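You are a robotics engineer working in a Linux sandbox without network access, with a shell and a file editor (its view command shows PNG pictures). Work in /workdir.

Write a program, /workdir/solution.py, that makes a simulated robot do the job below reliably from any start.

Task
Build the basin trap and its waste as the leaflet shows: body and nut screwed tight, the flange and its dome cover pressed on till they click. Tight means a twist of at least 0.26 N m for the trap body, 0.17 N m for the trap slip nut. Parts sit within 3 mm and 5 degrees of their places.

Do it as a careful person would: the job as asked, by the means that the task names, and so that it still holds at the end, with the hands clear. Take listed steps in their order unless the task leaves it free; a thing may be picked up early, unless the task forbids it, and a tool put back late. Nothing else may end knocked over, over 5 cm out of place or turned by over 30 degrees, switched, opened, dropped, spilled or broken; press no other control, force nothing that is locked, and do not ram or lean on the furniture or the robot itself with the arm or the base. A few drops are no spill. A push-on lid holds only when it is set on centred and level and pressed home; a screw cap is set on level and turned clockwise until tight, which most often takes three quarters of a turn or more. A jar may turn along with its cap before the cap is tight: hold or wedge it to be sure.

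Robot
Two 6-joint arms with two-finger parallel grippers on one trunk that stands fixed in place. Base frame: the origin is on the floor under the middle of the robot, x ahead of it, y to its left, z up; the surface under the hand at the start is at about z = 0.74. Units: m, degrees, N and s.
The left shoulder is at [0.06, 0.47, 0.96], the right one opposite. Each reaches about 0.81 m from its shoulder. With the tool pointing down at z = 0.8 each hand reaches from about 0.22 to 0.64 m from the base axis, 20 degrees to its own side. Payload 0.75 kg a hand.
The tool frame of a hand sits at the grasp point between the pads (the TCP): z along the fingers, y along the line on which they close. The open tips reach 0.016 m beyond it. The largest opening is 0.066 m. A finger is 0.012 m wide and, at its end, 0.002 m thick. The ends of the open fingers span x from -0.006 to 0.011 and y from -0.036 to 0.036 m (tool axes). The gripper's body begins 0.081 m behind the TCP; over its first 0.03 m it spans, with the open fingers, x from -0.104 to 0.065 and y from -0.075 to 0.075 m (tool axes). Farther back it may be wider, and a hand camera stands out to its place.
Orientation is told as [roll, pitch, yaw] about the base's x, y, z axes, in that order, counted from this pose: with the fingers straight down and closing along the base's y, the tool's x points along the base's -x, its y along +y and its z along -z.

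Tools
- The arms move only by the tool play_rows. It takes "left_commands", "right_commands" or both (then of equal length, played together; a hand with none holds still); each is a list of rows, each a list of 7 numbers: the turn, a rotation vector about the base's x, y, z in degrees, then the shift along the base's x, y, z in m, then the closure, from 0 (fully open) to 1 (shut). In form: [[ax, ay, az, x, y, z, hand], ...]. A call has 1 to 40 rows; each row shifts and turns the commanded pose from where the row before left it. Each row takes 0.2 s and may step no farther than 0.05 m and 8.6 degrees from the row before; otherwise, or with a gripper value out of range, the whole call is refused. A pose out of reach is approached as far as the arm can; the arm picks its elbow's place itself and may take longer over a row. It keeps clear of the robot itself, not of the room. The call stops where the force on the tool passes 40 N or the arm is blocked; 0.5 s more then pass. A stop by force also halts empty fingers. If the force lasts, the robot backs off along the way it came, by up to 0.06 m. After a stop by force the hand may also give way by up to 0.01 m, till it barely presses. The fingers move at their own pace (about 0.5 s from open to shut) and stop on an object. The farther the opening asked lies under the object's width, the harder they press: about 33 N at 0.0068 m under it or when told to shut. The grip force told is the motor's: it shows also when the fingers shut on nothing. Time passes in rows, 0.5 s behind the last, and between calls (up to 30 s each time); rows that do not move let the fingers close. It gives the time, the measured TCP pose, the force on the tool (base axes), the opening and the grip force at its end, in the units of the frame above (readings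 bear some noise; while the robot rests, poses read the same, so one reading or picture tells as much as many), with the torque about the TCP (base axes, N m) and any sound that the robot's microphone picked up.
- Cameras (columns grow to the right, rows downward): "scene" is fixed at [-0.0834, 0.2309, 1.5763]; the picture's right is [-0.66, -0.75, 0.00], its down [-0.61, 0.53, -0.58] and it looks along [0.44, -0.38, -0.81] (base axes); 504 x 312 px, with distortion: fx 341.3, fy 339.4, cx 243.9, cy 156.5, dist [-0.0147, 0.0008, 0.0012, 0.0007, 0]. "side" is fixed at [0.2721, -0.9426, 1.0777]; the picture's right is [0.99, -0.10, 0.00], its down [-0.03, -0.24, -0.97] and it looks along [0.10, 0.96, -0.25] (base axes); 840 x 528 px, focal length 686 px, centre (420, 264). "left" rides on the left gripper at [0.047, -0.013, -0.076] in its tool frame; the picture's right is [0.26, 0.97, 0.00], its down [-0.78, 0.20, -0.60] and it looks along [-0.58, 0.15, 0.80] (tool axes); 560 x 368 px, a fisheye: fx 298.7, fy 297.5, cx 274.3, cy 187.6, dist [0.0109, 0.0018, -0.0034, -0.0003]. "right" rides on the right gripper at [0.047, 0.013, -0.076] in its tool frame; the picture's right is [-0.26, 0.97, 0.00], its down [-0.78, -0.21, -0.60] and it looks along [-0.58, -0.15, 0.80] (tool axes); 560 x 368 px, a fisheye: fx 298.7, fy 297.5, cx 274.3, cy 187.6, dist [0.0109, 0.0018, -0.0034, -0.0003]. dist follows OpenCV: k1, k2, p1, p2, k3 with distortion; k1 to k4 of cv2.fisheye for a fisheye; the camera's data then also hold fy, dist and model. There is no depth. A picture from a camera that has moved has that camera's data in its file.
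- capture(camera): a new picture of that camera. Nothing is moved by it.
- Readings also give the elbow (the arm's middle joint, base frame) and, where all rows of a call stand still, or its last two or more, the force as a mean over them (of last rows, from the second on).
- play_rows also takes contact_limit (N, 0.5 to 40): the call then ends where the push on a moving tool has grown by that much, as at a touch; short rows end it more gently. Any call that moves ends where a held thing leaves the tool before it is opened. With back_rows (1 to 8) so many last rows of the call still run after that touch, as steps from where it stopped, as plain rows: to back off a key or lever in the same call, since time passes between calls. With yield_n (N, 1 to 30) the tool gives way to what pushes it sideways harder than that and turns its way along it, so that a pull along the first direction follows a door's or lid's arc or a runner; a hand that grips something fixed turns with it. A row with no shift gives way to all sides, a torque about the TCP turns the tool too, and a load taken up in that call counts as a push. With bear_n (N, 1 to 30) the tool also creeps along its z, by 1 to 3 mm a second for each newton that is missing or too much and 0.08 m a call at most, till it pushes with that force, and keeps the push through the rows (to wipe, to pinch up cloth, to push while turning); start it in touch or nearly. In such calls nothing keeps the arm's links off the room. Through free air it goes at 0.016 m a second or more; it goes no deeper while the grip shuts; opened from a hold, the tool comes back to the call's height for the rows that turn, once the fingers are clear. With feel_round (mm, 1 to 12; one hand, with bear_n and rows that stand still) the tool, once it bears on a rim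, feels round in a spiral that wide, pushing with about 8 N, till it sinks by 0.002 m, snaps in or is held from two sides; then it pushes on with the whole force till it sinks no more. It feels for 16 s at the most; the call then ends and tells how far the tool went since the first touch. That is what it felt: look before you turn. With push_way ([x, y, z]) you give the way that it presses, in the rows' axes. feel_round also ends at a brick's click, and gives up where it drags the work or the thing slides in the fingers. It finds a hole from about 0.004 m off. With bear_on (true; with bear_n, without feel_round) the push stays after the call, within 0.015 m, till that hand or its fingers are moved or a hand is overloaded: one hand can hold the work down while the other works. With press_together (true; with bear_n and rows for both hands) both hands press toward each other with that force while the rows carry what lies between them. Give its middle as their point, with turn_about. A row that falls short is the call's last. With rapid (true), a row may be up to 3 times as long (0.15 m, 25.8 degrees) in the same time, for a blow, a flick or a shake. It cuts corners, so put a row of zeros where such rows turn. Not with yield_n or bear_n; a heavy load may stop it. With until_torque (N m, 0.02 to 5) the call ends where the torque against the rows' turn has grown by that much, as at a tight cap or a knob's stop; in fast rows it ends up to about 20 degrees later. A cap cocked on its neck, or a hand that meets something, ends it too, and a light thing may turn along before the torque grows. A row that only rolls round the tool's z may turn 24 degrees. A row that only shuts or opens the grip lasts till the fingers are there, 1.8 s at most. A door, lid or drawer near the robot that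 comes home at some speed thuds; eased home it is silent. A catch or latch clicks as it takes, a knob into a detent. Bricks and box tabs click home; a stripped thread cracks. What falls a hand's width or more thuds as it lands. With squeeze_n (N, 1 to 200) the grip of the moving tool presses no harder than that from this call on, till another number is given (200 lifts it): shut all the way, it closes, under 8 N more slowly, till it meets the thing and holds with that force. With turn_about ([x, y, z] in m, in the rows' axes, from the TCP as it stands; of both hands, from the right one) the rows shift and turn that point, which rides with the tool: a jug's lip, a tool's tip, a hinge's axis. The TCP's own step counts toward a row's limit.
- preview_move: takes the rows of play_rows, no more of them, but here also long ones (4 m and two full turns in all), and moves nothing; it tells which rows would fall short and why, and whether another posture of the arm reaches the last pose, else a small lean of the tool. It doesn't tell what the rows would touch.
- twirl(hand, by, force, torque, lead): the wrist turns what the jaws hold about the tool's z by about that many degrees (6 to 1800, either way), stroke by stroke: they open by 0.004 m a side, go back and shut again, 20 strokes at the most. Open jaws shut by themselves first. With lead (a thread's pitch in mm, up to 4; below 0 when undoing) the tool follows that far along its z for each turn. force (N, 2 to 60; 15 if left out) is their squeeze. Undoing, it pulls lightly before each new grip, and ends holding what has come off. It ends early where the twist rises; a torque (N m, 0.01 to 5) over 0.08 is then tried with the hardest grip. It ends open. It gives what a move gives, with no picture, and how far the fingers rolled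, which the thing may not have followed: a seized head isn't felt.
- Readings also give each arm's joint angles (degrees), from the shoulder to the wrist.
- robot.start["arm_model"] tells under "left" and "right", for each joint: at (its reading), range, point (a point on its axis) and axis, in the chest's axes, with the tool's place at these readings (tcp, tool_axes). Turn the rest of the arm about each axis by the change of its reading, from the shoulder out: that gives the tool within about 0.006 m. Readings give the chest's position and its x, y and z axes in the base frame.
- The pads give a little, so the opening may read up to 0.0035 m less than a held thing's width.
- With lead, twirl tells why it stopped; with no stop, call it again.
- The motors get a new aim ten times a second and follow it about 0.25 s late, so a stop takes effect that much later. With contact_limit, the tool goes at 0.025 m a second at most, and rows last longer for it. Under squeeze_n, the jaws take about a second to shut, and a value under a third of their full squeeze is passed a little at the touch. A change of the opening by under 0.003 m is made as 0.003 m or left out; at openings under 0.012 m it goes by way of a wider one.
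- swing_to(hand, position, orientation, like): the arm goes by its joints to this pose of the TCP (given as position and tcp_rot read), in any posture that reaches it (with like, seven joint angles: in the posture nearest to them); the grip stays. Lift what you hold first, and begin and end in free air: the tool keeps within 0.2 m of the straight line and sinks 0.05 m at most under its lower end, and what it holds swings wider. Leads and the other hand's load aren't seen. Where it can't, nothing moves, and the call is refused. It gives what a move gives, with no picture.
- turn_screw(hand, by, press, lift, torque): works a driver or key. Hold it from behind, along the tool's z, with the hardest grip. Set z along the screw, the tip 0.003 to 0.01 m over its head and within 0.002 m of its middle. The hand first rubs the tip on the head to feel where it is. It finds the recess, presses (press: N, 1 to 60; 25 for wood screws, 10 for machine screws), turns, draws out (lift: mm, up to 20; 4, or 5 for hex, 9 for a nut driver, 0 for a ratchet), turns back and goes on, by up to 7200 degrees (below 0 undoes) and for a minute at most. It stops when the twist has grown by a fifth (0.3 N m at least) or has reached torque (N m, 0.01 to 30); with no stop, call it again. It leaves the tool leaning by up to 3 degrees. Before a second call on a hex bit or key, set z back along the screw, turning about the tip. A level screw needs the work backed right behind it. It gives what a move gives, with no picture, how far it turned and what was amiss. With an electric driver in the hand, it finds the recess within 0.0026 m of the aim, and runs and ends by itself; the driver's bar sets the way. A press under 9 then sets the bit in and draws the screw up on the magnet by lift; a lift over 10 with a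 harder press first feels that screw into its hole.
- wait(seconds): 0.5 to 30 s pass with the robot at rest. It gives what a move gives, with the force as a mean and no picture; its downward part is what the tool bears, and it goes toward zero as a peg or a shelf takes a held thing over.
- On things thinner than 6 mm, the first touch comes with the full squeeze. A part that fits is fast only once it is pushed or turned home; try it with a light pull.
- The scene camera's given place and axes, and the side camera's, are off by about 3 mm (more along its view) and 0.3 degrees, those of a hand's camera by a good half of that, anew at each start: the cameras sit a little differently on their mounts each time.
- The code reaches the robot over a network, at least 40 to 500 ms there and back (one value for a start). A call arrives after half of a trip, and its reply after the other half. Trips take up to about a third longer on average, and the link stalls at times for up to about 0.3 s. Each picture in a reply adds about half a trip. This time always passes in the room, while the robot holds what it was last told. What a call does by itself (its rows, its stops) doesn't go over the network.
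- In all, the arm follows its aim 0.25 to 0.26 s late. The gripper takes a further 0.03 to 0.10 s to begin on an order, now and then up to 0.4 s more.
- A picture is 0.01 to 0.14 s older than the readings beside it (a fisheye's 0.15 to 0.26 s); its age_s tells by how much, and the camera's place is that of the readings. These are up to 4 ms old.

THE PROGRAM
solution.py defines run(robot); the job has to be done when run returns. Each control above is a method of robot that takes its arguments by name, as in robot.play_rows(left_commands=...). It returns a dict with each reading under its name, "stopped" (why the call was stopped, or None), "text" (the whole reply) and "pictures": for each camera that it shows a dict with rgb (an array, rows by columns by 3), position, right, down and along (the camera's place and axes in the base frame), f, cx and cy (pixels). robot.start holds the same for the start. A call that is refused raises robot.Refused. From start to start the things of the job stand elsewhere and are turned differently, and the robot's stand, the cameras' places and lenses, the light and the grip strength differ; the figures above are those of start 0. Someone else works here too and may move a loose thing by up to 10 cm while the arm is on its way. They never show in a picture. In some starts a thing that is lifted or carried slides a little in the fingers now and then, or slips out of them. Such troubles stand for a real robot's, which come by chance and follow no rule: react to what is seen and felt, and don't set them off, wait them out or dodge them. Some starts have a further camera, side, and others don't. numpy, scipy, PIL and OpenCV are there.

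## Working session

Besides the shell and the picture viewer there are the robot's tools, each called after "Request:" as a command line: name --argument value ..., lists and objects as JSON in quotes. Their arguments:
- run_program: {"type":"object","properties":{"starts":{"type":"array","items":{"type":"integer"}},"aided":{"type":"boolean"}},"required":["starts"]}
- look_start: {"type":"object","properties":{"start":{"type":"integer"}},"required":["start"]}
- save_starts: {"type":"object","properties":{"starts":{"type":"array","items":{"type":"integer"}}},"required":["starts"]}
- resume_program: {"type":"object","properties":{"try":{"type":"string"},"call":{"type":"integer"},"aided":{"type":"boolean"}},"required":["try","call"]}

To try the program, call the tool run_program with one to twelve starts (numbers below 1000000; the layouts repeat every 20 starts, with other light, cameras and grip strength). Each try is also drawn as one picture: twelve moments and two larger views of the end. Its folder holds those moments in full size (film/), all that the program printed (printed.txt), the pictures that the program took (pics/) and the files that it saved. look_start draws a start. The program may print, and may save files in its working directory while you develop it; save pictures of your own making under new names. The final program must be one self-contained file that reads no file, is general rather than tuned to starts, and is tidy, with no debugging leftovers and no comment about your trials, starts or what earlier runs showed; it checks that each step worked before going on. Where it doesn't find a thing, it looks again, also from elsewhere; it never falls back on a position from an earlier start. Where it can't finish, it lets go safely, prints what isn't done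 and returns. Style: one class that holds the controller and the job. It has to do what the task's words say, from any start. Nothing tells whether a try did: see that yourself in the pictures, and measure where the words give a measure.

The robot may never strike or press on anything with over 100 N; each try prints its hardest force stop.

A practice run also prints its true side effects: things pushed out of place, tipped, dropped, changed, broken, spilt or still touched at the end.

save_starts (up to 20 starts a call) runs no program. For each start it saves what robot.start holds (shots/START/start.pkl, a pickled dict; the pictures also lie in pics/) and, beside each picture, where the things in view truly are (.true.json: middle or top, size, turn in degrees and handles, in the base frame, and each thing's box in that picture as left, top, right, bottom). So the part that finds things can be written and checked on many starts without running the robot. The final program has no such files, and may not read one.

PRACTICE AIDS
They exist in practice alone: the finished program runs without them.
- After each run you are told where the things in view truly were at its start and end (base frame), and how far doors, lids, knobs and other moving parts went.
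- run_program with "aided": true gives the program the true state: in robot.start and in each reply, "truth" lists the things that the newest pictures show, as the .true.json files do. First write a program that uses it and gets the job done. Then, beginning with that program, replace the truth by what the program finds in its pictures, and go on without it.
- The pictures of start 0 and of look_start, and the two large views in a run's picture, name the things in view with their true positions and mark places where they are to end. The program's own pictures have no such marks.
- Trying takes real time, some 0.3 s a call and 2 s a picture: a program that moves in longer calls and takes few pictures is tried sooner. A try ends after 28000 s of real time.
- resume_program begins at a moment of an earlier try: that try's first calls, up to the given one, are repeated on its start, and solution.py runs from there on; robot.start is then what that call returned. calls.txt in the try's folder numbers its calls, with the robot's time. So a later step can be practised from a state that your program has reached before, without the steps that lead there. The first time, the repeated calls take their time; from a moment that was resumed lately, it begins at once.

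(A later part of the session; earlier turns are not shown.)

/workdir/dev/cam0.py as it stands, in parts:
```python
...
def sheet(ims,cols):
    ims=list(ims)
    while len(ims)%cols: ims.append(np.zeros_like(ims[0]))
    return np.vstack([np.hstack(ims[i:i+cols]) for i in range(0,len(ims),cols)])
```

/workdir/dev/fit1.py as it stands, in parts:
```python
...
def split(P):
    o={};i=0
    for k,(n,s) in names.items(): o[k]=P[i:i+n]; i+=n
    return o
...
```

Request:
run_program --starts '[200,203,205,207,208,211,217,219]'

```text
start 200: the program ran to its end; ended at 1763 s after 928 calls; force stops 0; side effects: none; picture: runs/047_start200/film.png
truly, at the start (base frame, m): trap bowl middle [0.298, -0.126, 0.773], turned -74.0 degrees; large trap seal middle [0.319, 0.054, 0.757], turned -91.0 degrees; trap inlet pipe middle [0.5, -0.082, 0.8], turned 155.0 degrees; trap cone washer middle [0.386, 0.153, 0.758], turned -91.0 degrees; trap slip ring middle [0.306, 0.155, 0.756], turned -91.0 degrees; hair catcher basket middle [0.533, 0.115, 0.767], turned -171.0 degrees; trap body middle [0.484, -0.222, 0.789], turned -91.0 degrees; trap slip nut middle [0.294, -0.03, 0.76], turned -161.0 degrees; basin waste flange middle [0.452, -0.327, 0.771], turned -118.0 degrees; waste dome cover middle [0.359, -0.381, 0.747], turned -157.0 degrees; teal work board middle [0.392, -0.072, 0.753], turned -91.0 degrees; basin trap leaflet middle [0.686, -0.196, 0.873], turned -87.0 degrees
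truly, at the end (base frame, m): trap bowl middle [0.273, -0.012, 0.773], turned 75.0 degrees; large trap seal middle [0.274, -0.012, 0.786], turned 134.0 degrees; trap inlet pipe middle [0.274, -0.013, 0.866], turned 150.0 degrees; trap cone washer middle [0.274, -0.012, 0.873], turned -109.0 degrees; trap slip ring middle [0.274, -0.012, 0.878], turned -141.0 degrees; hair catcher basket middle [0.274, -0.013, 0.944], turned 169.0 degrees; trap body middle [0.275, -0.025, 0.829], turned -82.0 degrees; trap slip nut middle [0.273, -0.012, 0.872], turned 91.0 degrees; basin waste flange middle [0.274, -0.013, 0.926], turned -60.0 degrees; waste dome cover middle [0.274, -0.013, 0.962], turned -118.0 degrees
truly, parts that move: heated towel rail switch slides from 0 (shut) to 13 (open) mm: 0 at the start, 0 to 0 on the way, 0 at the end

start 203: the program ran to its end; ended at 2100 s after 1086 calls; force stops 0; side effects: none; picture: runs/047_start203/film.png
truly, at the start (base frame, m): trap bowl middle [0.341, 0.045, 0.773], turned -42.0 degrees; large trap seal middle [0.369, 0.146, 0.757], turned -90.0 degrees; trap inlet pipe middle [0.591, 0.234, 0.8], turned -78.0 degrees; trap cone washer middle [0.434, 0.235, 0.758], turned -90.0 degrees; trap slip ring middle [0.354, 0.235, 0.756], turned -90.0 degrees; hair catcher basket middle [0.541, 0.073, 0.767], turned -92.0 degrees; trap body middle [0.498, -0.111, 0.776], turned -23.0 degrees; trap slip nut middle [0.316, -0.092, 0.76], turned -13.0 degrees; basin waste flange middle [0.395, -0.176, 0.771], turned 36.0 degrees; waste dome cover middle [0.369, -0.266, 0.753], turned -75.0 degrees; teal work board middle [0.444, 0.01, 0.753], turned -90.0 degrees; basin trap leaflet middle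 [0.719, -0.032, 0.873], turned -90.0 degrees
truly, at the end (base frame, m): trap bowl middle [0.332, 0.038, 0.773], turned -113.0 degrees; large trap seal middle [0.332, 0.039, 0.786], turned 138.0 degrees; trap inlet pipe middle [0.332, 0.038, 0.866], turned -125.0 degrees; trap cone washer middle [0.332, 0.038, 0.873], turned -163.0 degrees; trap slip ring middle [0.332, 0.038, 0.878], turned -136.0 degrees; hair catcher basket middle [0.332, 0.038, 0.944], turned -108.0 degrees; trap body middle [0.344, 0.032, 0.829], turned -24.0 degrees; trap slip nut middle [0.332, 0.038, 0.872], turned -10.0 degrees; basin waste flange middle [0.332, 0.038, 0.926], turned 87.0 degrees; waste dome cover middle [0.332, 0.038, 0.962], turned -103.0 degrees

start 205: the program ran to its end; ended at 2672 s after 1242 calls; force stops 0; side effects: none; picture: runs/047_start205/film.png
truly, at the start (base frame, m): trap bowl middle [0.337, 0.112, 0.773], turned -30.0 degrees; large trap seal middle [0.32, 0.211, 0.757], turned -91.0 degrees; trap inlet pipe middle [0.542, 0.125, 0.8], turned 81.0 degrees; trap cone washer middle [0.387, 0.311, 0.758], turned -91.0 degrees; trap slip ring middle [0.307, 0.312, 0.756], turned -91.0 degrees; hair catcher basket middle [0.458, 0.16, 0.767], turned 24.0 degrees; trap body middle [0.485, -0.064, 0.789], turned -91.0 degrees; trap slip nut middle [0.388, -0.008, 0.76], turned 89.0 degrees; basin waste flange middle [0.417, -0.221, 0.764], turned 44.0 degrees; waste dome cover middle [0.405, -0.111, 0.755], turned 176.0 degrees; teal work board middle [0.393, 0.086, 0.753], turned -91.0 degrees; basin trap leaflet middle [0.694, 0.024, 0.873], turned -90.0 degrees
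truly, at the end (base frame, m): trap bowl middle [0.285, 0.019, 0.773], turned 160.0 degrees; large trap seal middle [0.285, 0.019, 0.786], turned 8.0 degrees; trap inlet pipe middle [0.285, 0.019, 0.866], turned -129.0 degrees; trap cone washer middle [0.285, 0.019, 0.873], turned 52.0 degrees; trap slip ring middle [0.285, 0.019, 0.878], turned 55.0 degrees; hair catcher basket middle [0.286, 0.018, 0.944], turned 5.0 degrees; trap body middle [0.286, 0.006, 0.829], turned -84.0 degrees; trap slip nut middle [0.285, 0.019, 0.872], turned -62.0 degrees; basin waste flange middle [0.285, 0.019, 0.926], turned -46.0 degrees; waste dome cover middle [0.286, 0.018, 0.962], turned -169.0 degrees
truly, parts that move: heated towel rail switch slides from 0 (shut) to 13 (open) mm: 0 at the start, 0 to 0 on the way, 0 at the end
Setback: the arm was stopped: stopped in row 5 (right hand): the held thing left the tool; the commanded pose is now the measured one
Setback: the arm was stopped: stopped in row 5 (right hand): the held thing left the tool; the commanded pose is now the measured one

start 207: the program ran to its end; ended at 1842 s after 1038 calls; force stops 0; side effects: none; picture: runs/047_start207/film.png
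truly, at the start (base frame, m): trap bowl middle [0.29, 0.069, 0.773], turned 32.0 degrees; large trap seal middle [0.319, 0.184, 0.757], turned -90.0 degrees; trap inlet pipe middle [0.506, 0.128, 0.8], turned -112.0 degrees; trap cone washer middle [0.384, 0.285, 0.758], turned -90.0 degrees; trap slip ring middle [0.304, 0.285, 0.756], turned -90.0 degrees; hair catcher basket middle [0.54, 0.249, 0.767], turned 57.0 degrees; trap body middle [0.489, -0.088, 0.789], turned -90.0 degrees; trap slip nut middle [0.347, -0.02, 0.76], turned -12.0 degrees; basin waste flange middle [0.286, -0.255, 0.763], turned 76.0 degrees; waste dome cover middle [0.345, -0.127, 0.755], turned 76.0 degrees; teal work board middle [0.394, 0.06, 0.753], turned -90.0 degrees; basin trap leaflet middle [0.688, -0.001, 0.873], turned -85.0 degrees
truly, at the end (base frame, m): trap bowl middle [0.278, -0.011, 0.773], turned 37.0 degrees; large trap seal middle [0.278, -0.011, 0.786], turned -177.0 degrees; trap inlet pipe middle [0.278, -0.011, 0.866], turned -167.0 degrees; trap cone washer middle [0.278, -0.011, 0.873], turned 161.0 degrees; trap slip ring middle [0.278, -0.011, 0.878], turned -164.0 degrees; hair catcher basket middle [0.278, -0.011, 0.944], turned 17.0 degrees; trap body middle [0.287, -0.001, 0.829], turned 47.0 degrees; trap slip nut middle [0.278, -0.011, 0.872], turned -70.0 degrees; basin waste flange middle [0.278, -0.011, 0.926], turned 92.0 degrees; waste dome cover middle [0.278, -0.011, 0.962], turned 88.0 degrees
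truly, parts that move: heated towel rail switch slides from 0 (shut) to 13 (open) mm: 0 at the start, 0 to 0 on the way, 0 at the end

start 208: the program ran to its end; ended at 1951 s after 981 calls; force stops 0; side effects: none; picture: runs/047_start208/film.png
truly, at the start (base frame, m): trap bowl middle [0.311, 0.003, 0.773], turned 151.0 degrees; large trap seal middle [0.319, 0.096, 0.757], turned -90.0 degrees; trap inlet pipe middle [0.474, 0.271, 0.792], turned 159.0 degrees; trap cone washer middle [0.384, 0.185, 0.758], turned -90.0 degrees; trap slip ring middle [0.304, 0.185, 0.756], turned -90.0 degrees; hair catcher basket middle [0.529, 0.242, 0.762], turned -37.0 degrees; trap body middle [0.497, -0.045, 0.775], turned -50.0 degrees; trap slip nut middle [0.251, -0.13, 0.76], turned -180.0 degrees; basin waste flange middle [0.467, -0.304, 0.771], turned 171.0 degrees; waste dome cover middle [0.329, -0.292, 0.755], turned 175.0 degrees; teal work board middle [0.394, -0.04, 0.753], turned -90.0 degrees; basin trap leaflet middle [0.709, 0.017, 0.873], turned -88.0 degrees
truly, at the end (base frame, m): trap bowl middle [0.276, 0.008, 0.773], turned 140.0 degrees; large trap seal middle [0.277, 0.008, 0.786], turned -175.0 degrees; trap inlet pipe middle [0.277, 0.009, 0.866], turned 115.0 degrees; trap cone washer middle [0.277, 0.008, 0.873], turned -134.0 degrees; trap slip ring middle [0.277, 0.008, 0.878], turned -135.0 degrees; hair catcher basket middle [0.277, 0.008, 0.944], turned 38.0 degrees; trap body middle [0.288, 0.015, 0.829], turned 29.0 degrees; trap slip nut middle [0.277, 0.008, 0.872], turned 51.0 degrees; basin waste flange middle [0.277, 0.009, 0.926], turned -144.0 degrees; waste dome cover middle [0.277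, 0.008, 0.962], turned 107.0 degrees

start 211: the program ran to its end; ended at 1858 s after 1016 calls; force stops 0; side effects: none; picture: runs/047_start211/film.png
truly, at the start (base frame, m): trap bowl middle [0.323, 0.027, 0.773], turned 65.0 degrees; large trap seal middle [0.369, 0.146, 0.757], turned -90.0 degrees; trap inlet pipe middle [0.513, 0.114, 0.8], turned 15.0 degrees; trap cone washer middle [0.434, 0.235, 0.758], turned -90.0 degrees; trap slip ring middle [0.354, 0.235, 0.756], turned -90.0 degrees; hair catcher basket middle [0.568, 0.309, 0.759], turned -89.0 degrees; trap body middle [0.539, -0.019, 0.774], turned -121.0 degrees; trap slip nut middle [0.414, 0.048, 0.76], turned 36.0 degrees; basin waste flange middle [0.351, -0.214, 0.771], turned 70.0 degrees; waste dome cover middle [0.463, -0.298, 0.747], turned -80.0 degrees; teal work board middle [0.444, 0.01, 0.753], turned -90.0 degrees; basin trap leaflet middle [0.733, -0.097, 0.873], turned -91.0 degrees
truly, at the end (base frame, m): trap bowl middle [0.325, 0.034, 0.773], turned 40.0 degrees; large trap seal middle [0.325, 0.034, 0.786], turned -177.0 degrees; trap inlet pipe middle [0.326, 0.034, 0.866], turned -32.0 degrees; trap cone washer middle [0.325, 0.034, 0.873], turned -150.0 degrees; trap slip ring middle [0.326, 0.034, 0.878], turned -136.0 degrees; hair catcher basket middle [0.325, 0.034, 0.944], turned -102.0 degrees; trap body middle [0.314, 0.026, 0.829], turned -148.0 degrees; trap slip nut middle [0.325, 0.033, 0.872], turned -126.0 degrees; basin waste flange middle [0.326, 0.034, 0.926], turned 138.0 degrees; waste dome cover middle [0.325, 0.034, 0.962], turned 14.0 degrees

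start 217: the program ran to its end; ended at 1685 s after 840 calls; force stops 0; side effects: none; picture: runs/047_start217/film.png
truly, at the start (base frame, m): trap bowl middle [0.313, -0.017, 0.773], turned 70.0 degrees; large trap seal middle [0.369, 0.145, 0.757], turned -90.0 degrees; trap inlet pipe middle [0.57, 0.336, 0.792], turned -9.0 degrees; trap cone washer middle [0.434, 0.235, 0.758], turned -90.0 degrees; trap slip ring middle [0.354, 0.235, 0.756], turned -90.0 degrees; hair catcher basket middle [0.542, 0.272, 0.767], turned -45.0 degrees; trap body middle [0.562, 0.028, 0.774], turned -24.0 degrees; trap slip nut middle [0.381, -0.101, 0.76], turned -54.0 degrees; basin waste flange middle [0.443, -0.245, 0.771], turned 47.0 degrees; waste dome cover middle [0.332, -0.299, 0.747], turned 168.0 degrees; teal work board middle [0.444, 0.01, 0.753], turned -90.0 degrees
truly, at the end (base frame, m): trap bowl middle [0.339, 0.025, 0.773], turned -8.0 degrees; large trap seal middle [0.339, 0.025, 0.786], turned 131.0 degrees; trap inlet pipe middle [0.339, 0.025, 0.866], turned 122.0 degrees; trap cone washer middle [0.339, 0.025, 0.873], turned 57.0 degrees; trap slip ring middle [0.339, 0.025, 0.878], turned 67.0 degrees; hair catcher basket middle [0.338, 0.024, 0.944], turned -74.0 degrees; trap body middle [0.341, 0.038, 0.829], turned 80.0 degrees; trap slip nut middle [0.339, 0.025, 0.872], turned 127.0 degrees; basin waste flange middle [0.339, 0.025, 0.926], turned 47.0 degrees; waste dome cover middle [0.338, 0.024, 0.962], turned 54.0 degrees

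start 219: the program ran to its end; ended at 2186 s after 1162 calls; force stops 0; side effects: none; picture: runs/047_start219/film.png
truly, at the start (base frame, m): trap bowl middle [0.318, 0.135, 0.773], turned -134.0 degrees; large trap seal middle [0.366, 0.252, 0.757], turned -88.0 degrees; trap inlet pipe middle [0.495, 0.276, 0.8], turned 127.0 degrees; trap cone washer middle [0.428, 0.343, 0.758], turned -88.0 degrees; trap slip ring middle [0.348, 0.341, 0.756], turned -88.0 degrees; hair catcher basket middle [0.579, 0.366, 0.767], turned 95.0 degrees; trap body middle [0.57, 0.144, 0.774], turned 73.0 degrees; trap slip nut middle [0.359, 0.039, 0.76], turned -172.0 degrees; basin waste flange middle [0.446, -0.136, 0.771], turned 117.0 degrees; waste dome cover middle [0.33, -0.126, 0.755], turned -45.0 degrees; teal work board middle [0.445, 0.119, 0.753], turned -88.0 degrees
truly, at the end (base frame, m): trap bowl middle [0.341, 0.034, 0.773], turned -161.0 degrees; large trap seal middle [0.341, 0.035, 0.786], turned -174.0 degrees; trap inlet pipe middle [0.341, 0.034, 0.866], turned 82.0 degrees; trap cone washer middle [0.341, 0.035, 0.873], turned -128.0 degrees; trap slip ring middle [0.341, 0.034, 0.878], turned -127.0 degrees; hair catcher basket middle [0.342, 0.034, 0.944], turned 96.0 degrees; trap body middle [0.331, 0.025, 0.829], turned -136.0 degrees; trap slip nut middle [0.341, 0.034, 0.872], turned -179.0 degrees; basin waste flange middle [0.341, 0.034, 0.926], turned 140.0 degrees; waste dome cover middle [0.342, 0.034, 0.962], turned 8.0 degrees
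```

```bash
cd /workdir; ls runs/047_start205; head -c 1500 runs/047_start205/calls.txt; echo; cat dev/calls.py; cat dev/replay.py; ls dev
```

```text
calls.txt
film
film.png
pics
printed.txt
solution.py
1 1.5 s swing_to
2 3.5 s swing_to
3 8.8 s play_rows
4 9.1 s capture
5 15.6 s play_rows
6 15.9 s capture
7 21.1 s play_rows
8 21.4 s capture
9 24.4 s play_rows
10 24.7 s capture
11 27.7 s play_rows
12 28.1 s capture
13 31.7 s play_rows
14 32.1 s capture
15 38.4 s play_rows
16 43.7 s play_rows
17 44.1 s capture
18 50.5 s play_rows
19 50.9 s capture
20 56.1 s play_rows
21 56.5 s capture
22 59.4 s play_rows
23 59.7 s capture
24 62.8 s play_rows
25 63.2 s capture
26 66.8 s play_rows
27 67.1 s capture
28 73.1 s play_rows
29 79.5 s play_rows
30 79.8 s capture
31 84.1 s play_rows
32 84.5 s capture
33 88.6 s play_rows
34 89.1 s capture
35 94.9 s play_rows
36 95.2 s capture
37 103.5 s play_rows
38 104.0 s capture
39 107.3 s play_rows
40 107.9 s capture
41 113.4 s play_rows
42 114.5 s swing_to
43 119.2 s play_rows
44 119.6 s capture
45 124.2 s play_rows
46 124.6 s capture
47 129.6 s play_rows
48 129.9 s capture
49 136.5 s play_rows
50 136.9 s capture
51 144.3 s play_rows
52 144.6 s capture
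53 148.2 s play_rows
54 148.5 s capture
55 154.2 s play_rows
56 155.3 s swing_to
57 181.4 s play_rows
58 182.5 s play_rows
59 182.9 s capture
60 186.4 s play_rows
61 186.8 s capture
62 188.1 s play_rows
63 191.2 s play_rows
64 193.0 s play_rows
65 194.5 s play_rows
66 196.3 s play_rows
67 196.7 s capture
68 200.3 s play_rows
69 200.7 s capture
70 203.5 s play_rows
71 205.5 s play_rows
72 207.7 s play_rows
73 210.1 s play_rows
74 212.4 s play_rows
75 214.5 s play_rows
76 215.8 s play_rows
77 217.0 s pl
exec(open('/workdir/dev/lib.py').read())
n,s,a,b=map(int,sys.argv[1:5]); L=pickle.load(open(rundir(n,s)+'/log.pkl','rb'))
for name,kw,r,k in L:
    if a<=k<=b and name=='play_rows':
        h='left' if 'left_commands' in kw else 'right'; R=np.array(kw[h+'_commands'])
        print(k,h[0],len(R),'cmd',R[:,3:6].sum(0)*1e3,R[:,:3].sum(0),'pos',np.array(r[h+'_position'])*1e3,'F',r[h+'_ft_force'],'T',r[h+'_torque'],'gap %.1f'%(r[h+'_finger_gap']*1e3),(r['stopped'] or '')[:20])
        if len(sys.argv)>5 and k==b: print(R[:,3:6]*1e3, r[h+'_joint angles'], r['text'][:600])
"""shots of a final-build run, from its saved pictures"""
exec(open('/workdir/dev/lib.py').read())
import json
class R(TrapBuilder):
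    def steer(s,arm,path,*a,**k): arm.q=path[-1]
    def swing(s,arm,q): arm.q=q
    def snap(s,arm):
        f=s.files[arm.name].pop(0); d=json.load(open(f[:-3]+'json')); cam=pose(d['position'],Rotation.from_matrix(np.column_stack([d[k] for k in('right','down','along')])).as_matrix())
        arm.q=backward(arm.name,cam@inverse(arm.mount),HOME); d['rgb']=cv2.imread(f)[...,::-1]
        s.robot.capture=lambda camera:dict(text='',pictures={camera:d}); sh=TrapBuilder.snap(s,arm); sh.n=int(f.split('/')[-1].split('_')[0]); return sh
    def between_calls(s,a,b):
        s.files={h:sorted([f for f in glob.glob(s.dir+'/pics/*_%s.png'%h) if a<=int(f.split('/')[-1].split('_')[0])<=b],key=lambda f:int(f.split('/')[-1].split('_')[0])) for h in HANDS}
    def shots(s,a,b):
        s.between_calls(a,b); out=[]
        for arm in s.arms:
            while s.files[arm.name]: out.append(s.look(arm))
            arm.q=HOME
        return out
def replayed(run,start):
    b=R(SimpleNamespace(start=pickle.load(open('/workdir/shots/%d/start.pkl'%start,'rb')))); b.dir=rundir(run,start)
    b.between_calls(1,1e9); b.first=b.survey(); b.leaflet=find_leaflet(b.first); return b
aims.py
base0.py
br.py
calls.py
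cam0.py
col.py
cover.py
det0.py
det1.py
det2.py
det3.py
det4.py
det5.py
det6.py
det7.py
det8.py
div.py
drift.py
dry.py
e1.py
fit0.py
fit1.py
fric.py
fric2.py
harness.py
k2.py
kin0.py
layouts.py
lib.py
lint.py
loc0.py
lp.py
ls.py
ly.py
meas.py
mkstock.py
plot.py
pp.py
prof.py
replay.py
rows.py
s1.py
s2.py
s3.py
s4.py
shape.py
show.py
show.sh
slack.py
smoke.py
spots.py
spots2.py
spots3.py
stiff.py
stock.py
stockv.py
sub.py
surv.py
t117.py
t76.py
t80.py
t_cal.py
t_ck.py
t_ck2.py
t_dry.py
t_l8.py
tq.py
upt.py
v1.py
view.py
views.py
zoom.py
```

View /workdir/runs/047_start205/film.png

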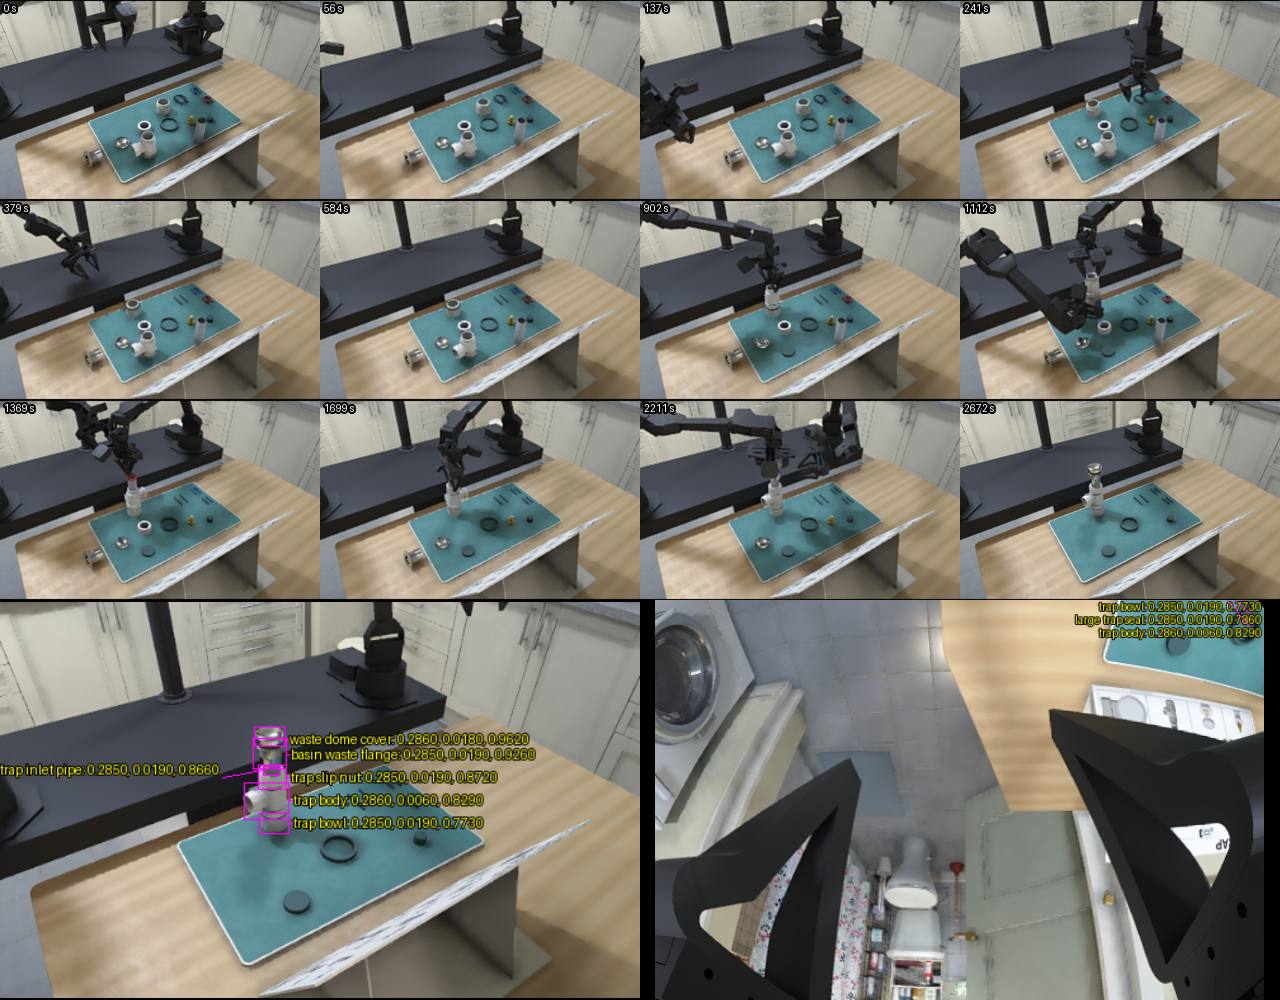

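```bash
cd /workdir && awk '{printf "%s:%s ", $1, substr($4,1,1)} NR>1 && $2-p>12 {printf "(+%d) ", $2-p} {p=$2}' runs/047_start205/calls.txt | sed -E 's/[0-9]+:p //g' | fold -w 220 | tail -14; ls runs/047_start205/pics | wc -l
```

```text
1:s 2:s 4:c 6:c 8:c 10:c 12:c 14:c 17:c 19:c 21:c 23:c 25:c 27:c 30:c 32:c 34:c 36:c 38:c 40:c 42:s 44:c 46:c 48:c 50:c 52:c 54:c 56:s (+26) 59:c 61:c 67:c 69:c 80:c 82:s 85:c 88:c 96:c 99:c 100:c 101:c 103:c 104:c 111:c
 112:c 117:c 120:c 122:s 124:s 126:c 142:c 144:c 146:s 149:c 173:c 175:c 178:s 181:c 183:c 198:s 200:c 202:c 204:c 206:c 208:c 210:c 212:s 214:c 216:c 218:c 220:c 222:c 224:c 226:s (+14) 229:c 232:c 248:s 250:c 252:c 254
:c 256:c 258:c 260:c 262:s 264:c 266:c 268:c 270:c 272:c 274:c 276:s (+13) 279:c 282:c 291:c 293:c 305:c 307:s 310:c 313:c 322:c 325:c 326:c 327:c 330:c 331:c 348:c 349:c 362:s 365:c 385:c 405:c 416:c 514:s 524:c 526:c 5
28:s 532:c 536:c 544:c 547:c 548:c 549:c 552:c 553:c 571:c 572:c 577:c 579:c 581:s 583:s 586:c 588:c 594:c 597:c 598:c 599:c 602:c 603:c 617:c 618:c 623:c 625:c 627:s 631:c 633:c 640:c 643:c 644:c 645:c 648:c 649:c 658:c
 659:c 664:c 666:c 668:s 670:s 673:c 677:c 686:c 689:c 690:c 691:c 694:c 695:c 705:c 706:c 711:c 713:c 715:s 718:c 736:c 757:c 777:c 797:c 807:c 834:c 837:c 839:s 842:s 845:c 848:c 857:c 860:c 861:c 862:c 865:c 866:c 883
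:c 884:c 886:c 887:c 897:c 898:c 901:c 902:c 917:c 918:c 921:c 922:c 938:c 939:c 941:c 942:c 958:c 959:c 962:c 963:c 977:c 978:c 981:c 982:c 989:c 990:c 993:c 994:c 1003:c 1004:c 1007:c 1008:c 1016:c 1017:c 1020:c 1021:c
 1037:c 1038:c 1040:c 1041:c 1052:c 1053:c 1056:c 1057:c 1068:c 1069:c 1071:c 1072:c 1085:c 1086:c 1091:c 1093:c 1096:s 1098:c 1119:s 1122:c 1125:c 1134:c 1137:c 1138:c 1139:c 1143:c 1144:c 1163:c 1164:c 1169:c 1171:c 11
73:s 1177:c 1180:c 1188:c 1191:c 1192:c 1193:c 1196:c 1197:c 1207:c 1208:c 1213:c 1215:c 1218:s 1220:c 1242:s 484
```

```bash
cd /workdir && sed -n '176,198p;226,248p;276,296p' runs/047_start205/calls.txt | awk '{printf "%s:%s:%s  ", $1,$2,substr($4,1,1)}' | fold -w 200; cat > dev/picsheet.py <<'E'
import sys,glob,cv2,numpy as np
sys.path.insert(0,'/workdir/dev'); from cam0 import sheet
d=glob.glob('/workdir/runs/%03d_start%s'%(int(sys.argv[1]),sys.argv[2]))[0]; cols=int(sys.argv[3]); ims=[]
for n in sys.argv[4:]:
    for f in sorted(glob.glob(d+'/pics/*.png')):
        if int(f.split('/')[-1].split('_')[0])==int(n):
            im=cv2.imread(f)[::-1,::-1].copy(); cv2.putText(im,f.split('/')[-1],(3,16),0,.55,(0,255,255),2); ims.append(im)
cv2.imwrite('/workdir/v/a.png',sheet(ims,cols))
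E
python dev/picsheet.py 47 205 3 181 183 229 232 279 282 291 293 305
```

```text
176:451.8:p  177:458.6:p  178:459.6:s  179:466.6:p  180:467.6:p  181:468.0:c  182:471.2:p  183:471.6:c  184:473.3:p  185:475.9:p  186:477.8:p  187:479.7:p  188:481.5:p  189:483.3:p  190:484.9:p  191:4
87.2:p  192:488.3:p  193:489.6:p  194:490.9:p  195:493.1:p  196:494.6:p  197:501.8:p  198:502.9:s  226:584.8:s  227:598.9:p  228:600.0:p  229:600.3:c  230:603.9:p  231:605.8:p  232:606.2:c  233:607.5:
p  234:610.2:p  235:612.1:p  236:614.0:p  237:615.9:p  238:617.7:p  239:619.6:p  240:621.0:p  241:622.7:p  242:623.8:p  243:625.1:p  244:626.4:p  245:628.5:p  246:630.0:p  247:637.2:p  248:638.3:s  27
6:719.2:s  277:732.4:p  278:733.4:p  279:733.7:c  280:737.3:p  281:739.2:p  282:739.5:c  283:741.1:p  284:743.6:p  285:745.4:p  286:747.3:p  287:749.3:p  288:751.1:p  289:752.5:p  290:754.3:p  291:754
.7:c  292:762.0:p  293:762.4:c  294:764.9:p  295:767.1:p  296:769.3:p  
```

View /workdir/v/a.png

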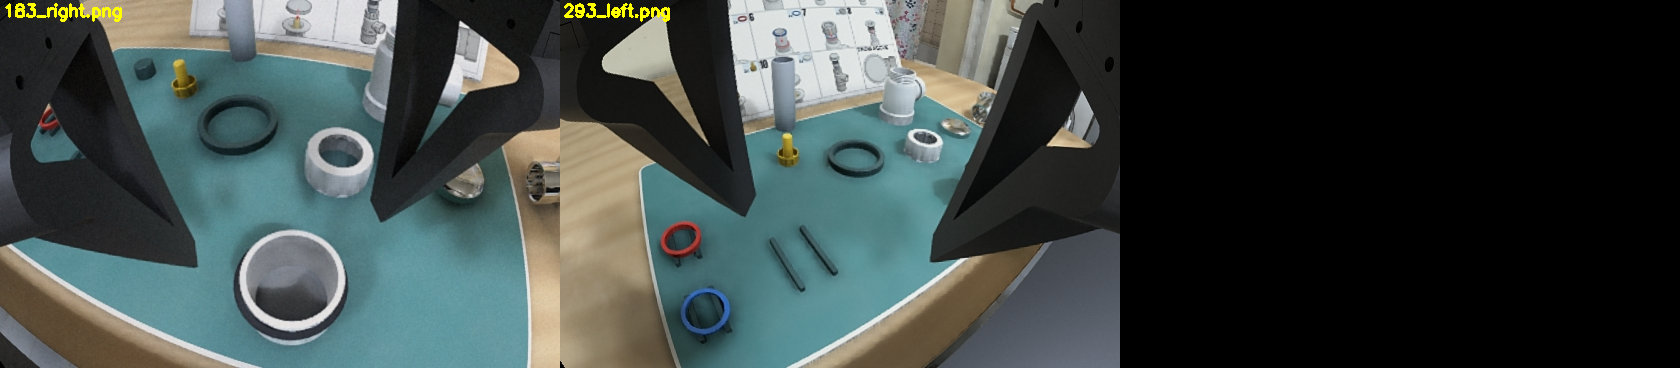

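```bash
cd /workdir && ls runs/047_start205/pics/*.png | sed 's/.*\///; s/_.*//' | sort -n | tr '\n' ' ' | fold -w 220; echo; grep -c capture runs/047_start205/calls.txt; grep capture runs/047_start205/calls.txt | awk '{printf "%s ", $1}' | fold -w 220
```

```text
000 000 000 000 005 008 011 013 016 018 023 026 029 031 034 036 041 043 046 049 052 054 059 062 065 068 071 073 080 082 089 091 104 110 114 123 126 128 129 131 132 140 141 146 150 157 175 177 183 209 212 218 221 239 241 
244 246 248 250 255 257 259 261 263 265 271 274 293 295 298 300 302 304 308 311 313 315 317 319 325 328 337 339 352 357 360 370 373 374 375 378 379 397 398 415 436 457 468 579 581 587 591 600 603 604 605 608 609 627 628 
634 636 643 645 651 654 655 656 659 660 675 676 681 683 689 691 698 702 703 704 707 708 717 718 723 725 732 736 746 749 750 751 754 755 765 766 771 773 779 797 819 839 860 870 897 900 909 912 921 924 925 926 929 930 947 
948 950 952 962 963 966 967 982 983 986 987 1003 1004 1006 1007 1024 1025 1028 1029 1043 1044 1047 1048 1055 1056 1059 1060 1069 1070 1073 1074 1083 1084 1087 1088 1104 1105 1107 1108 1119 1120 1123 1124 1135 1136 1138 1
139 1153 1154 1159 1161 1166 1190 1193 1202 1206 1207 1208 1212 1213 1232 1233 1238 1240 1246 1249 1257 1260 1261 1262 1265 1266 1277 1278 1283 1285 1290 
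238
4 6 8 10 12 14 17 19 21 23 25 27 30 32 34 36 38 40 44 46 48 50 52 54 59 61 67 69 80 85 88 96 99 100 101 103 104 111 112 117 120 126 142 144 149 173 175 181 183 200 202 204 206 208 210 214 216 218 220 222 224 229 232 250 
252 254 256 258 260 264 266 268 270 272 274 279 282 291 293 305 310 313 322 325 326 327 330 331 348 349 365 385 405 416 524 526 532 536 544 547 548 549 552 553 571 572 577 579 586 588 594 597 598 599 602 603 617 618 623 
625 631 633 640 643 644 645 648 649 658 659 664 666 673 677 686 689 690 691 694 695 705 706 711 713 718 736 757 777 797 807 834 837 845 848 857 860 861 862 865 866 883 884 886 887 897 898 901 902 917 918 921 922 938 939 
941 942 958 959 962 963 977 978 981 982 989 990 993 994 1003 1004 1007 1008 1016 1017 1020 1021 1037 1038 1040 1041 1052 1053 1056 1057 1068 1069 1071 1072 1085 1086 1091 1093 1098 1122 1125 1134 1137 1138 1139 1143 1144
 1163 1164 1169 1171 1177 1180 1188 1191 1192 1193 1196 1197 1207 1208 1213 1215 1220 
```

```bash
cd /workdir && cat > dev/picsheet.py <<'E'
"""picsheet.py RUN START COLS CROP calls... -> v/a.png"""
import sys,glob,cv2,numpy as np
sys.path.insert(0,'/workdir/dev'); from cam0 import sheet
d=glob.glob('/workdir/runs/%03d_start%s'%(int(sys.argv[1]),sys.argv[2]))[0]; cols=int(sys.argv[3]); crop=int(sys.argv[4]); ims=[]
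num=lambda f:int(f.split('/')[-1].split('_')[0])
files=sorted([f for f in glob.glob(d+'/pics/*.png') if num(f)>0],key=num)
calls=[int(l.split()[0]) for l in open(d+'/calls.txt') if 'capture' in l]
F=dict(zip(calls,files))
for n in sys.argv[5:]:
    f=F[int(n)]; im=cv2.imread(f)[::-1,::-1].copy()
    if crop: im=cv2.resize(im[max(0,230-crop//2):230+crop//2,280-crop//2:280+crop//2],(400,400),interpolation=cv2.INTER_CUBIC)
    cv2.putText(im,'%s %s'%(n,f.split('/')[-1]),(3,16),0,.55,(0,255,255),2); ims.append(im)
cv2.imwrite('/workdir/v/a.png',sheet(ims,cols))
E
python dev/picsheet.py 47 205 3 0 181 183 229 232 279 282 291 293 305
```

```text
(no output)
```

View /workdir/v/a.png

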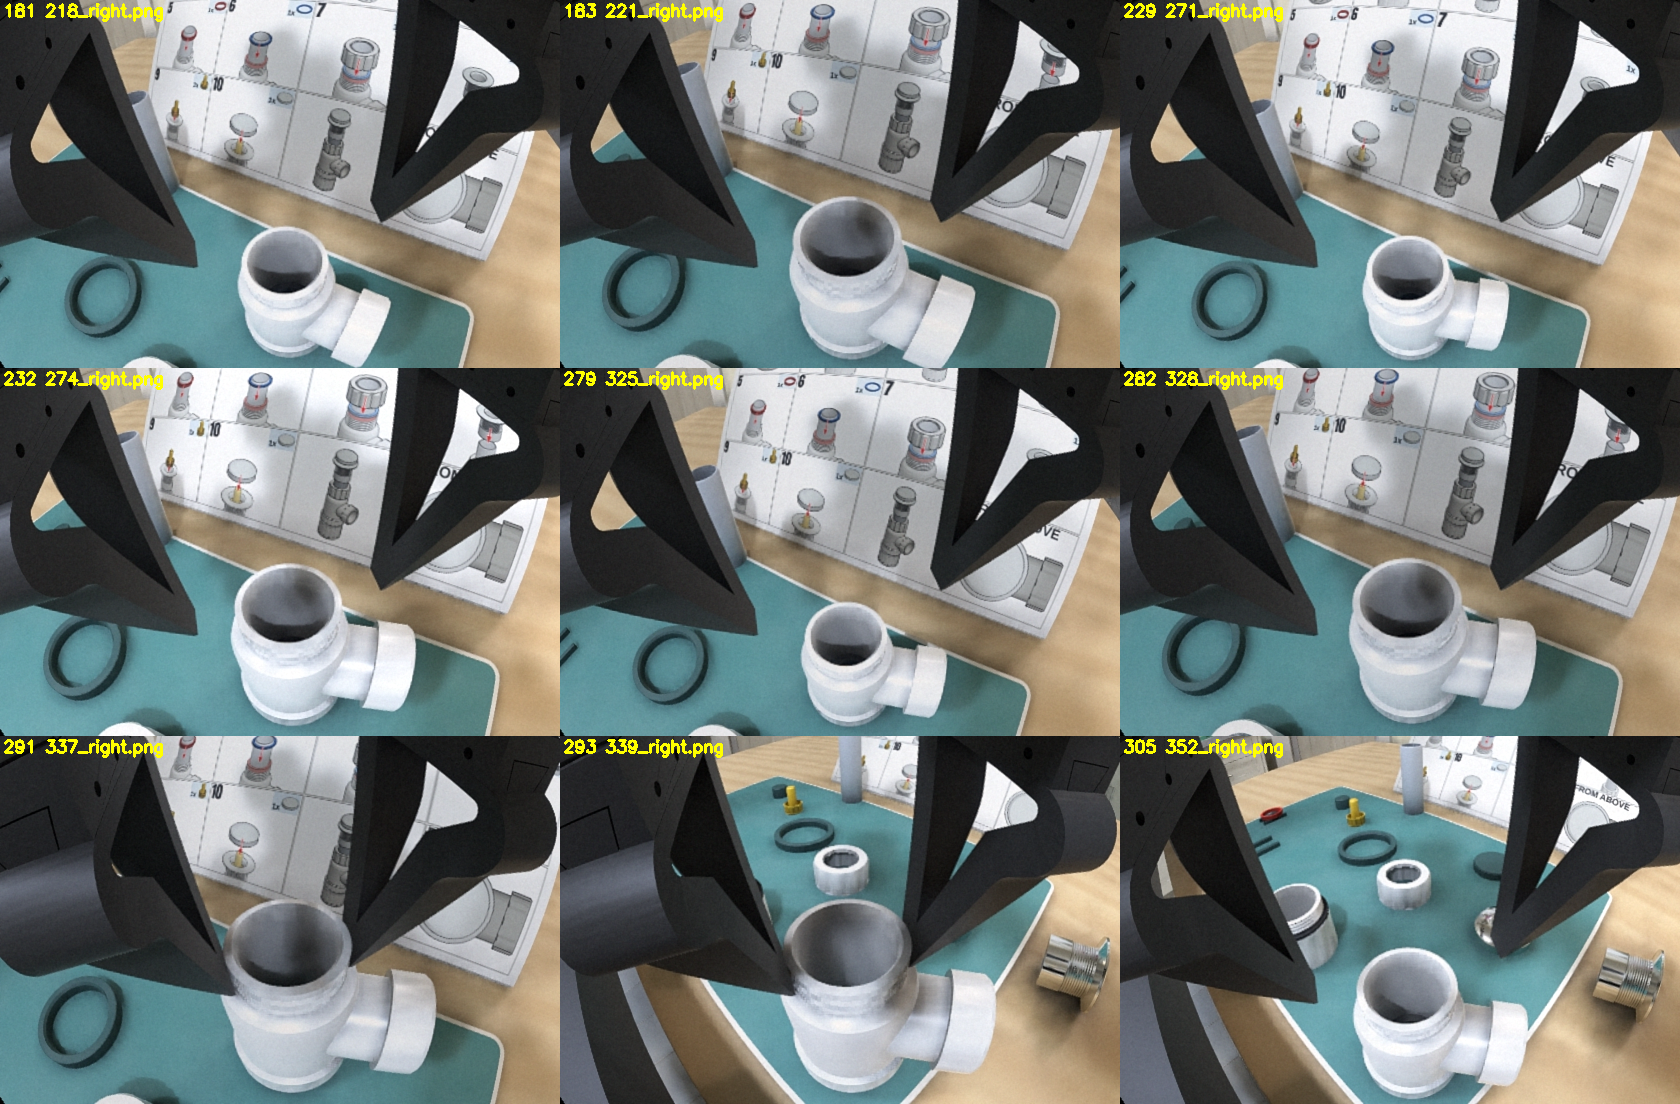

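```bash
cd /workdir && python dev/picsheet.py 47 205 4 260 845 848 857 861 862 865 866 883 884 897 898 917 918 938 939 1085 1086 1091 1093 1098
```

```text
(no output)
```

View /workdir/v/a.png

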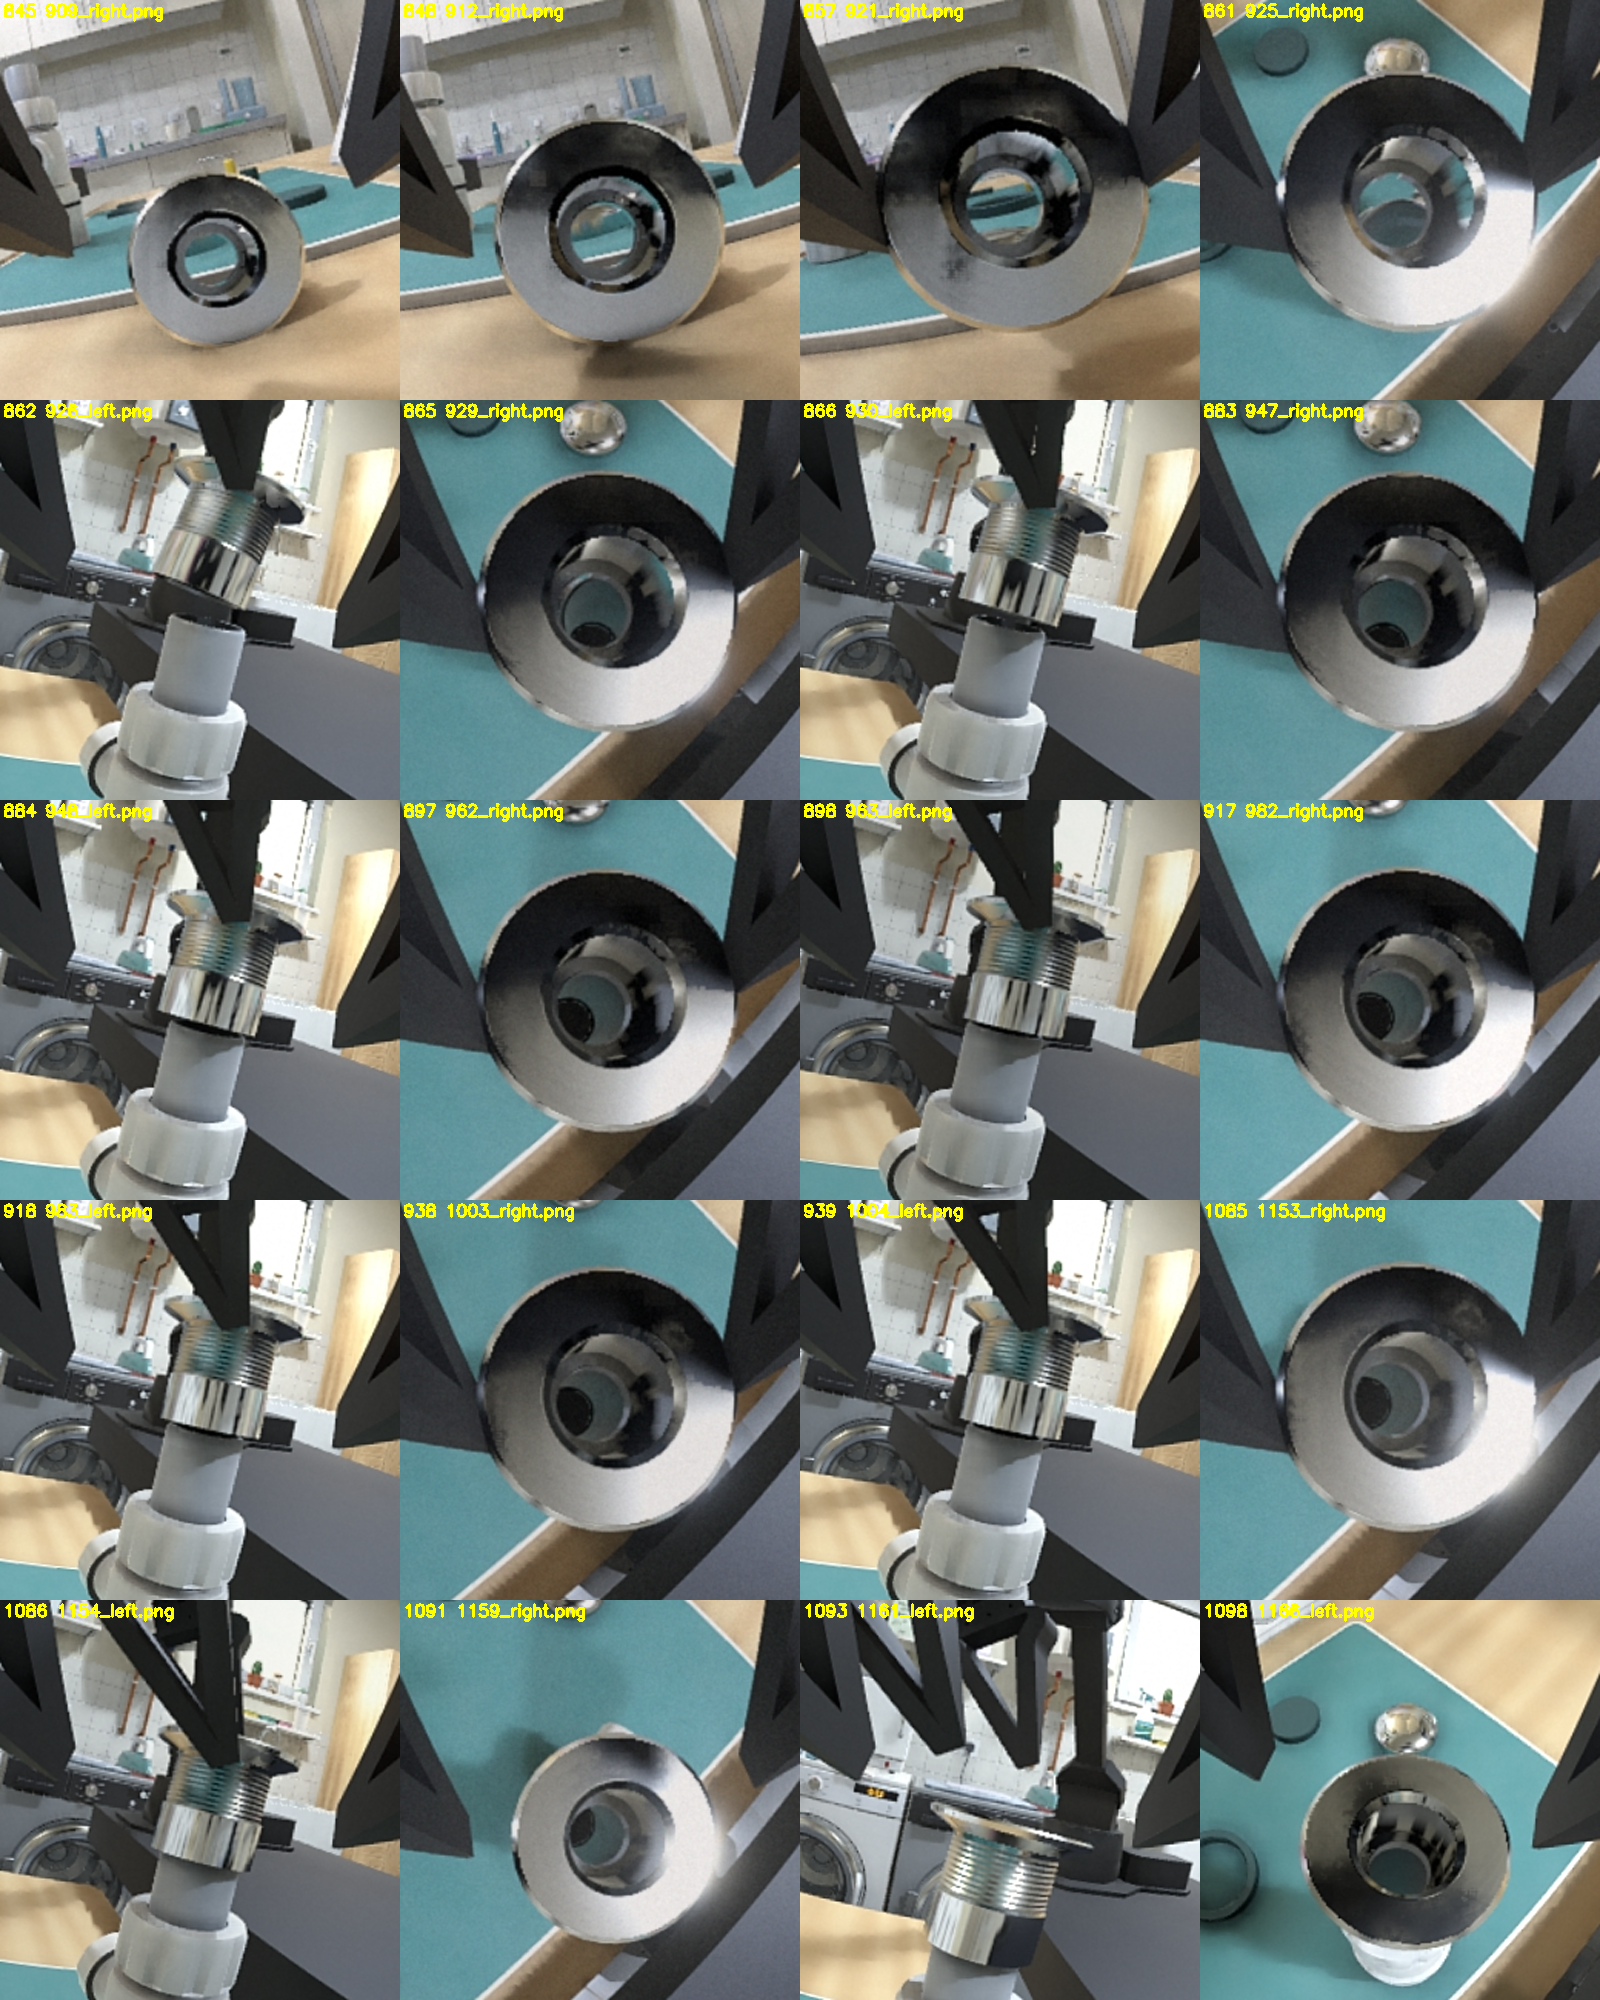

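```bash
cd /workdir && python - <<'E'
import glob,re,collections
D=collections.defaultdict(list)
for f in sorted(glob.glob('runs/04[1-6]*/printed.txt')):
    step=None;n=0;sl=None
    for l in open(f):
        if '=== STEP' in l or 'finished' in l:
            if n: D[step].append('%d'%((n-1)//2)+('(%s s%s)'%(f.split('/')[1][-6:],sl) if n>5 else ''))
            step=l.split()[-1];n=0
        m=re.search(r"plan \w+ 24 places -> .*slant (\d+)', 'lean (\d+)",l)
        if m: sl=m.group(1)+'/'+m.group(2)
        n+='sight:' in l
for k,v in D.items(): print(k,' '.join(v))
E
```

```text
seal 1 1 2 1 1 1 1 1 1 1 1 5(tart73 s0/0) 1 1 1 1 1 1 1 1 1 1 1
body 1 2 3(tart48 s0/0) 1 1 1 1 1 1 1 1 1 1 1 1 2 1 1 1 1 1 1
pipe 1 1 1 1 1 1 1 1 1 1 1 1 1 1 1 1 1 1 1 1 1
washer 1 1 1 1 2 3(tart55 s10/10) 1 1 1 1 1 1 1 1 1 1 2 1 1 1 1 1 1
ring 1 1 1 1 1 1 1 1 1 1 1 1 1 1 1 1 1 1 1 1 1 1
nut 1 1 2 1 1 2 1 1 1 1 2 2 1 1 2 1 1 1 1 1 1 1
flange 1 1 1 1 1 1 2(tart64 s20/58) 1 1 1 1 1 1 1 1 1 1 1 1 1
basket 1 1 1 1 1 1 1 1 1 1 1 1 1 1 1 1 1 1 1
dome 1 1 1 1 1 1 1 1 1 1 1 1 1 1 1 1 1
```

Request:
save_starts --starts '[205]'

```text
shots/205: start.pkl, pics/000_scene.true.json, pics/000_right.true.json, pics/000_left.true.json, pics/000_side.true.json
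```

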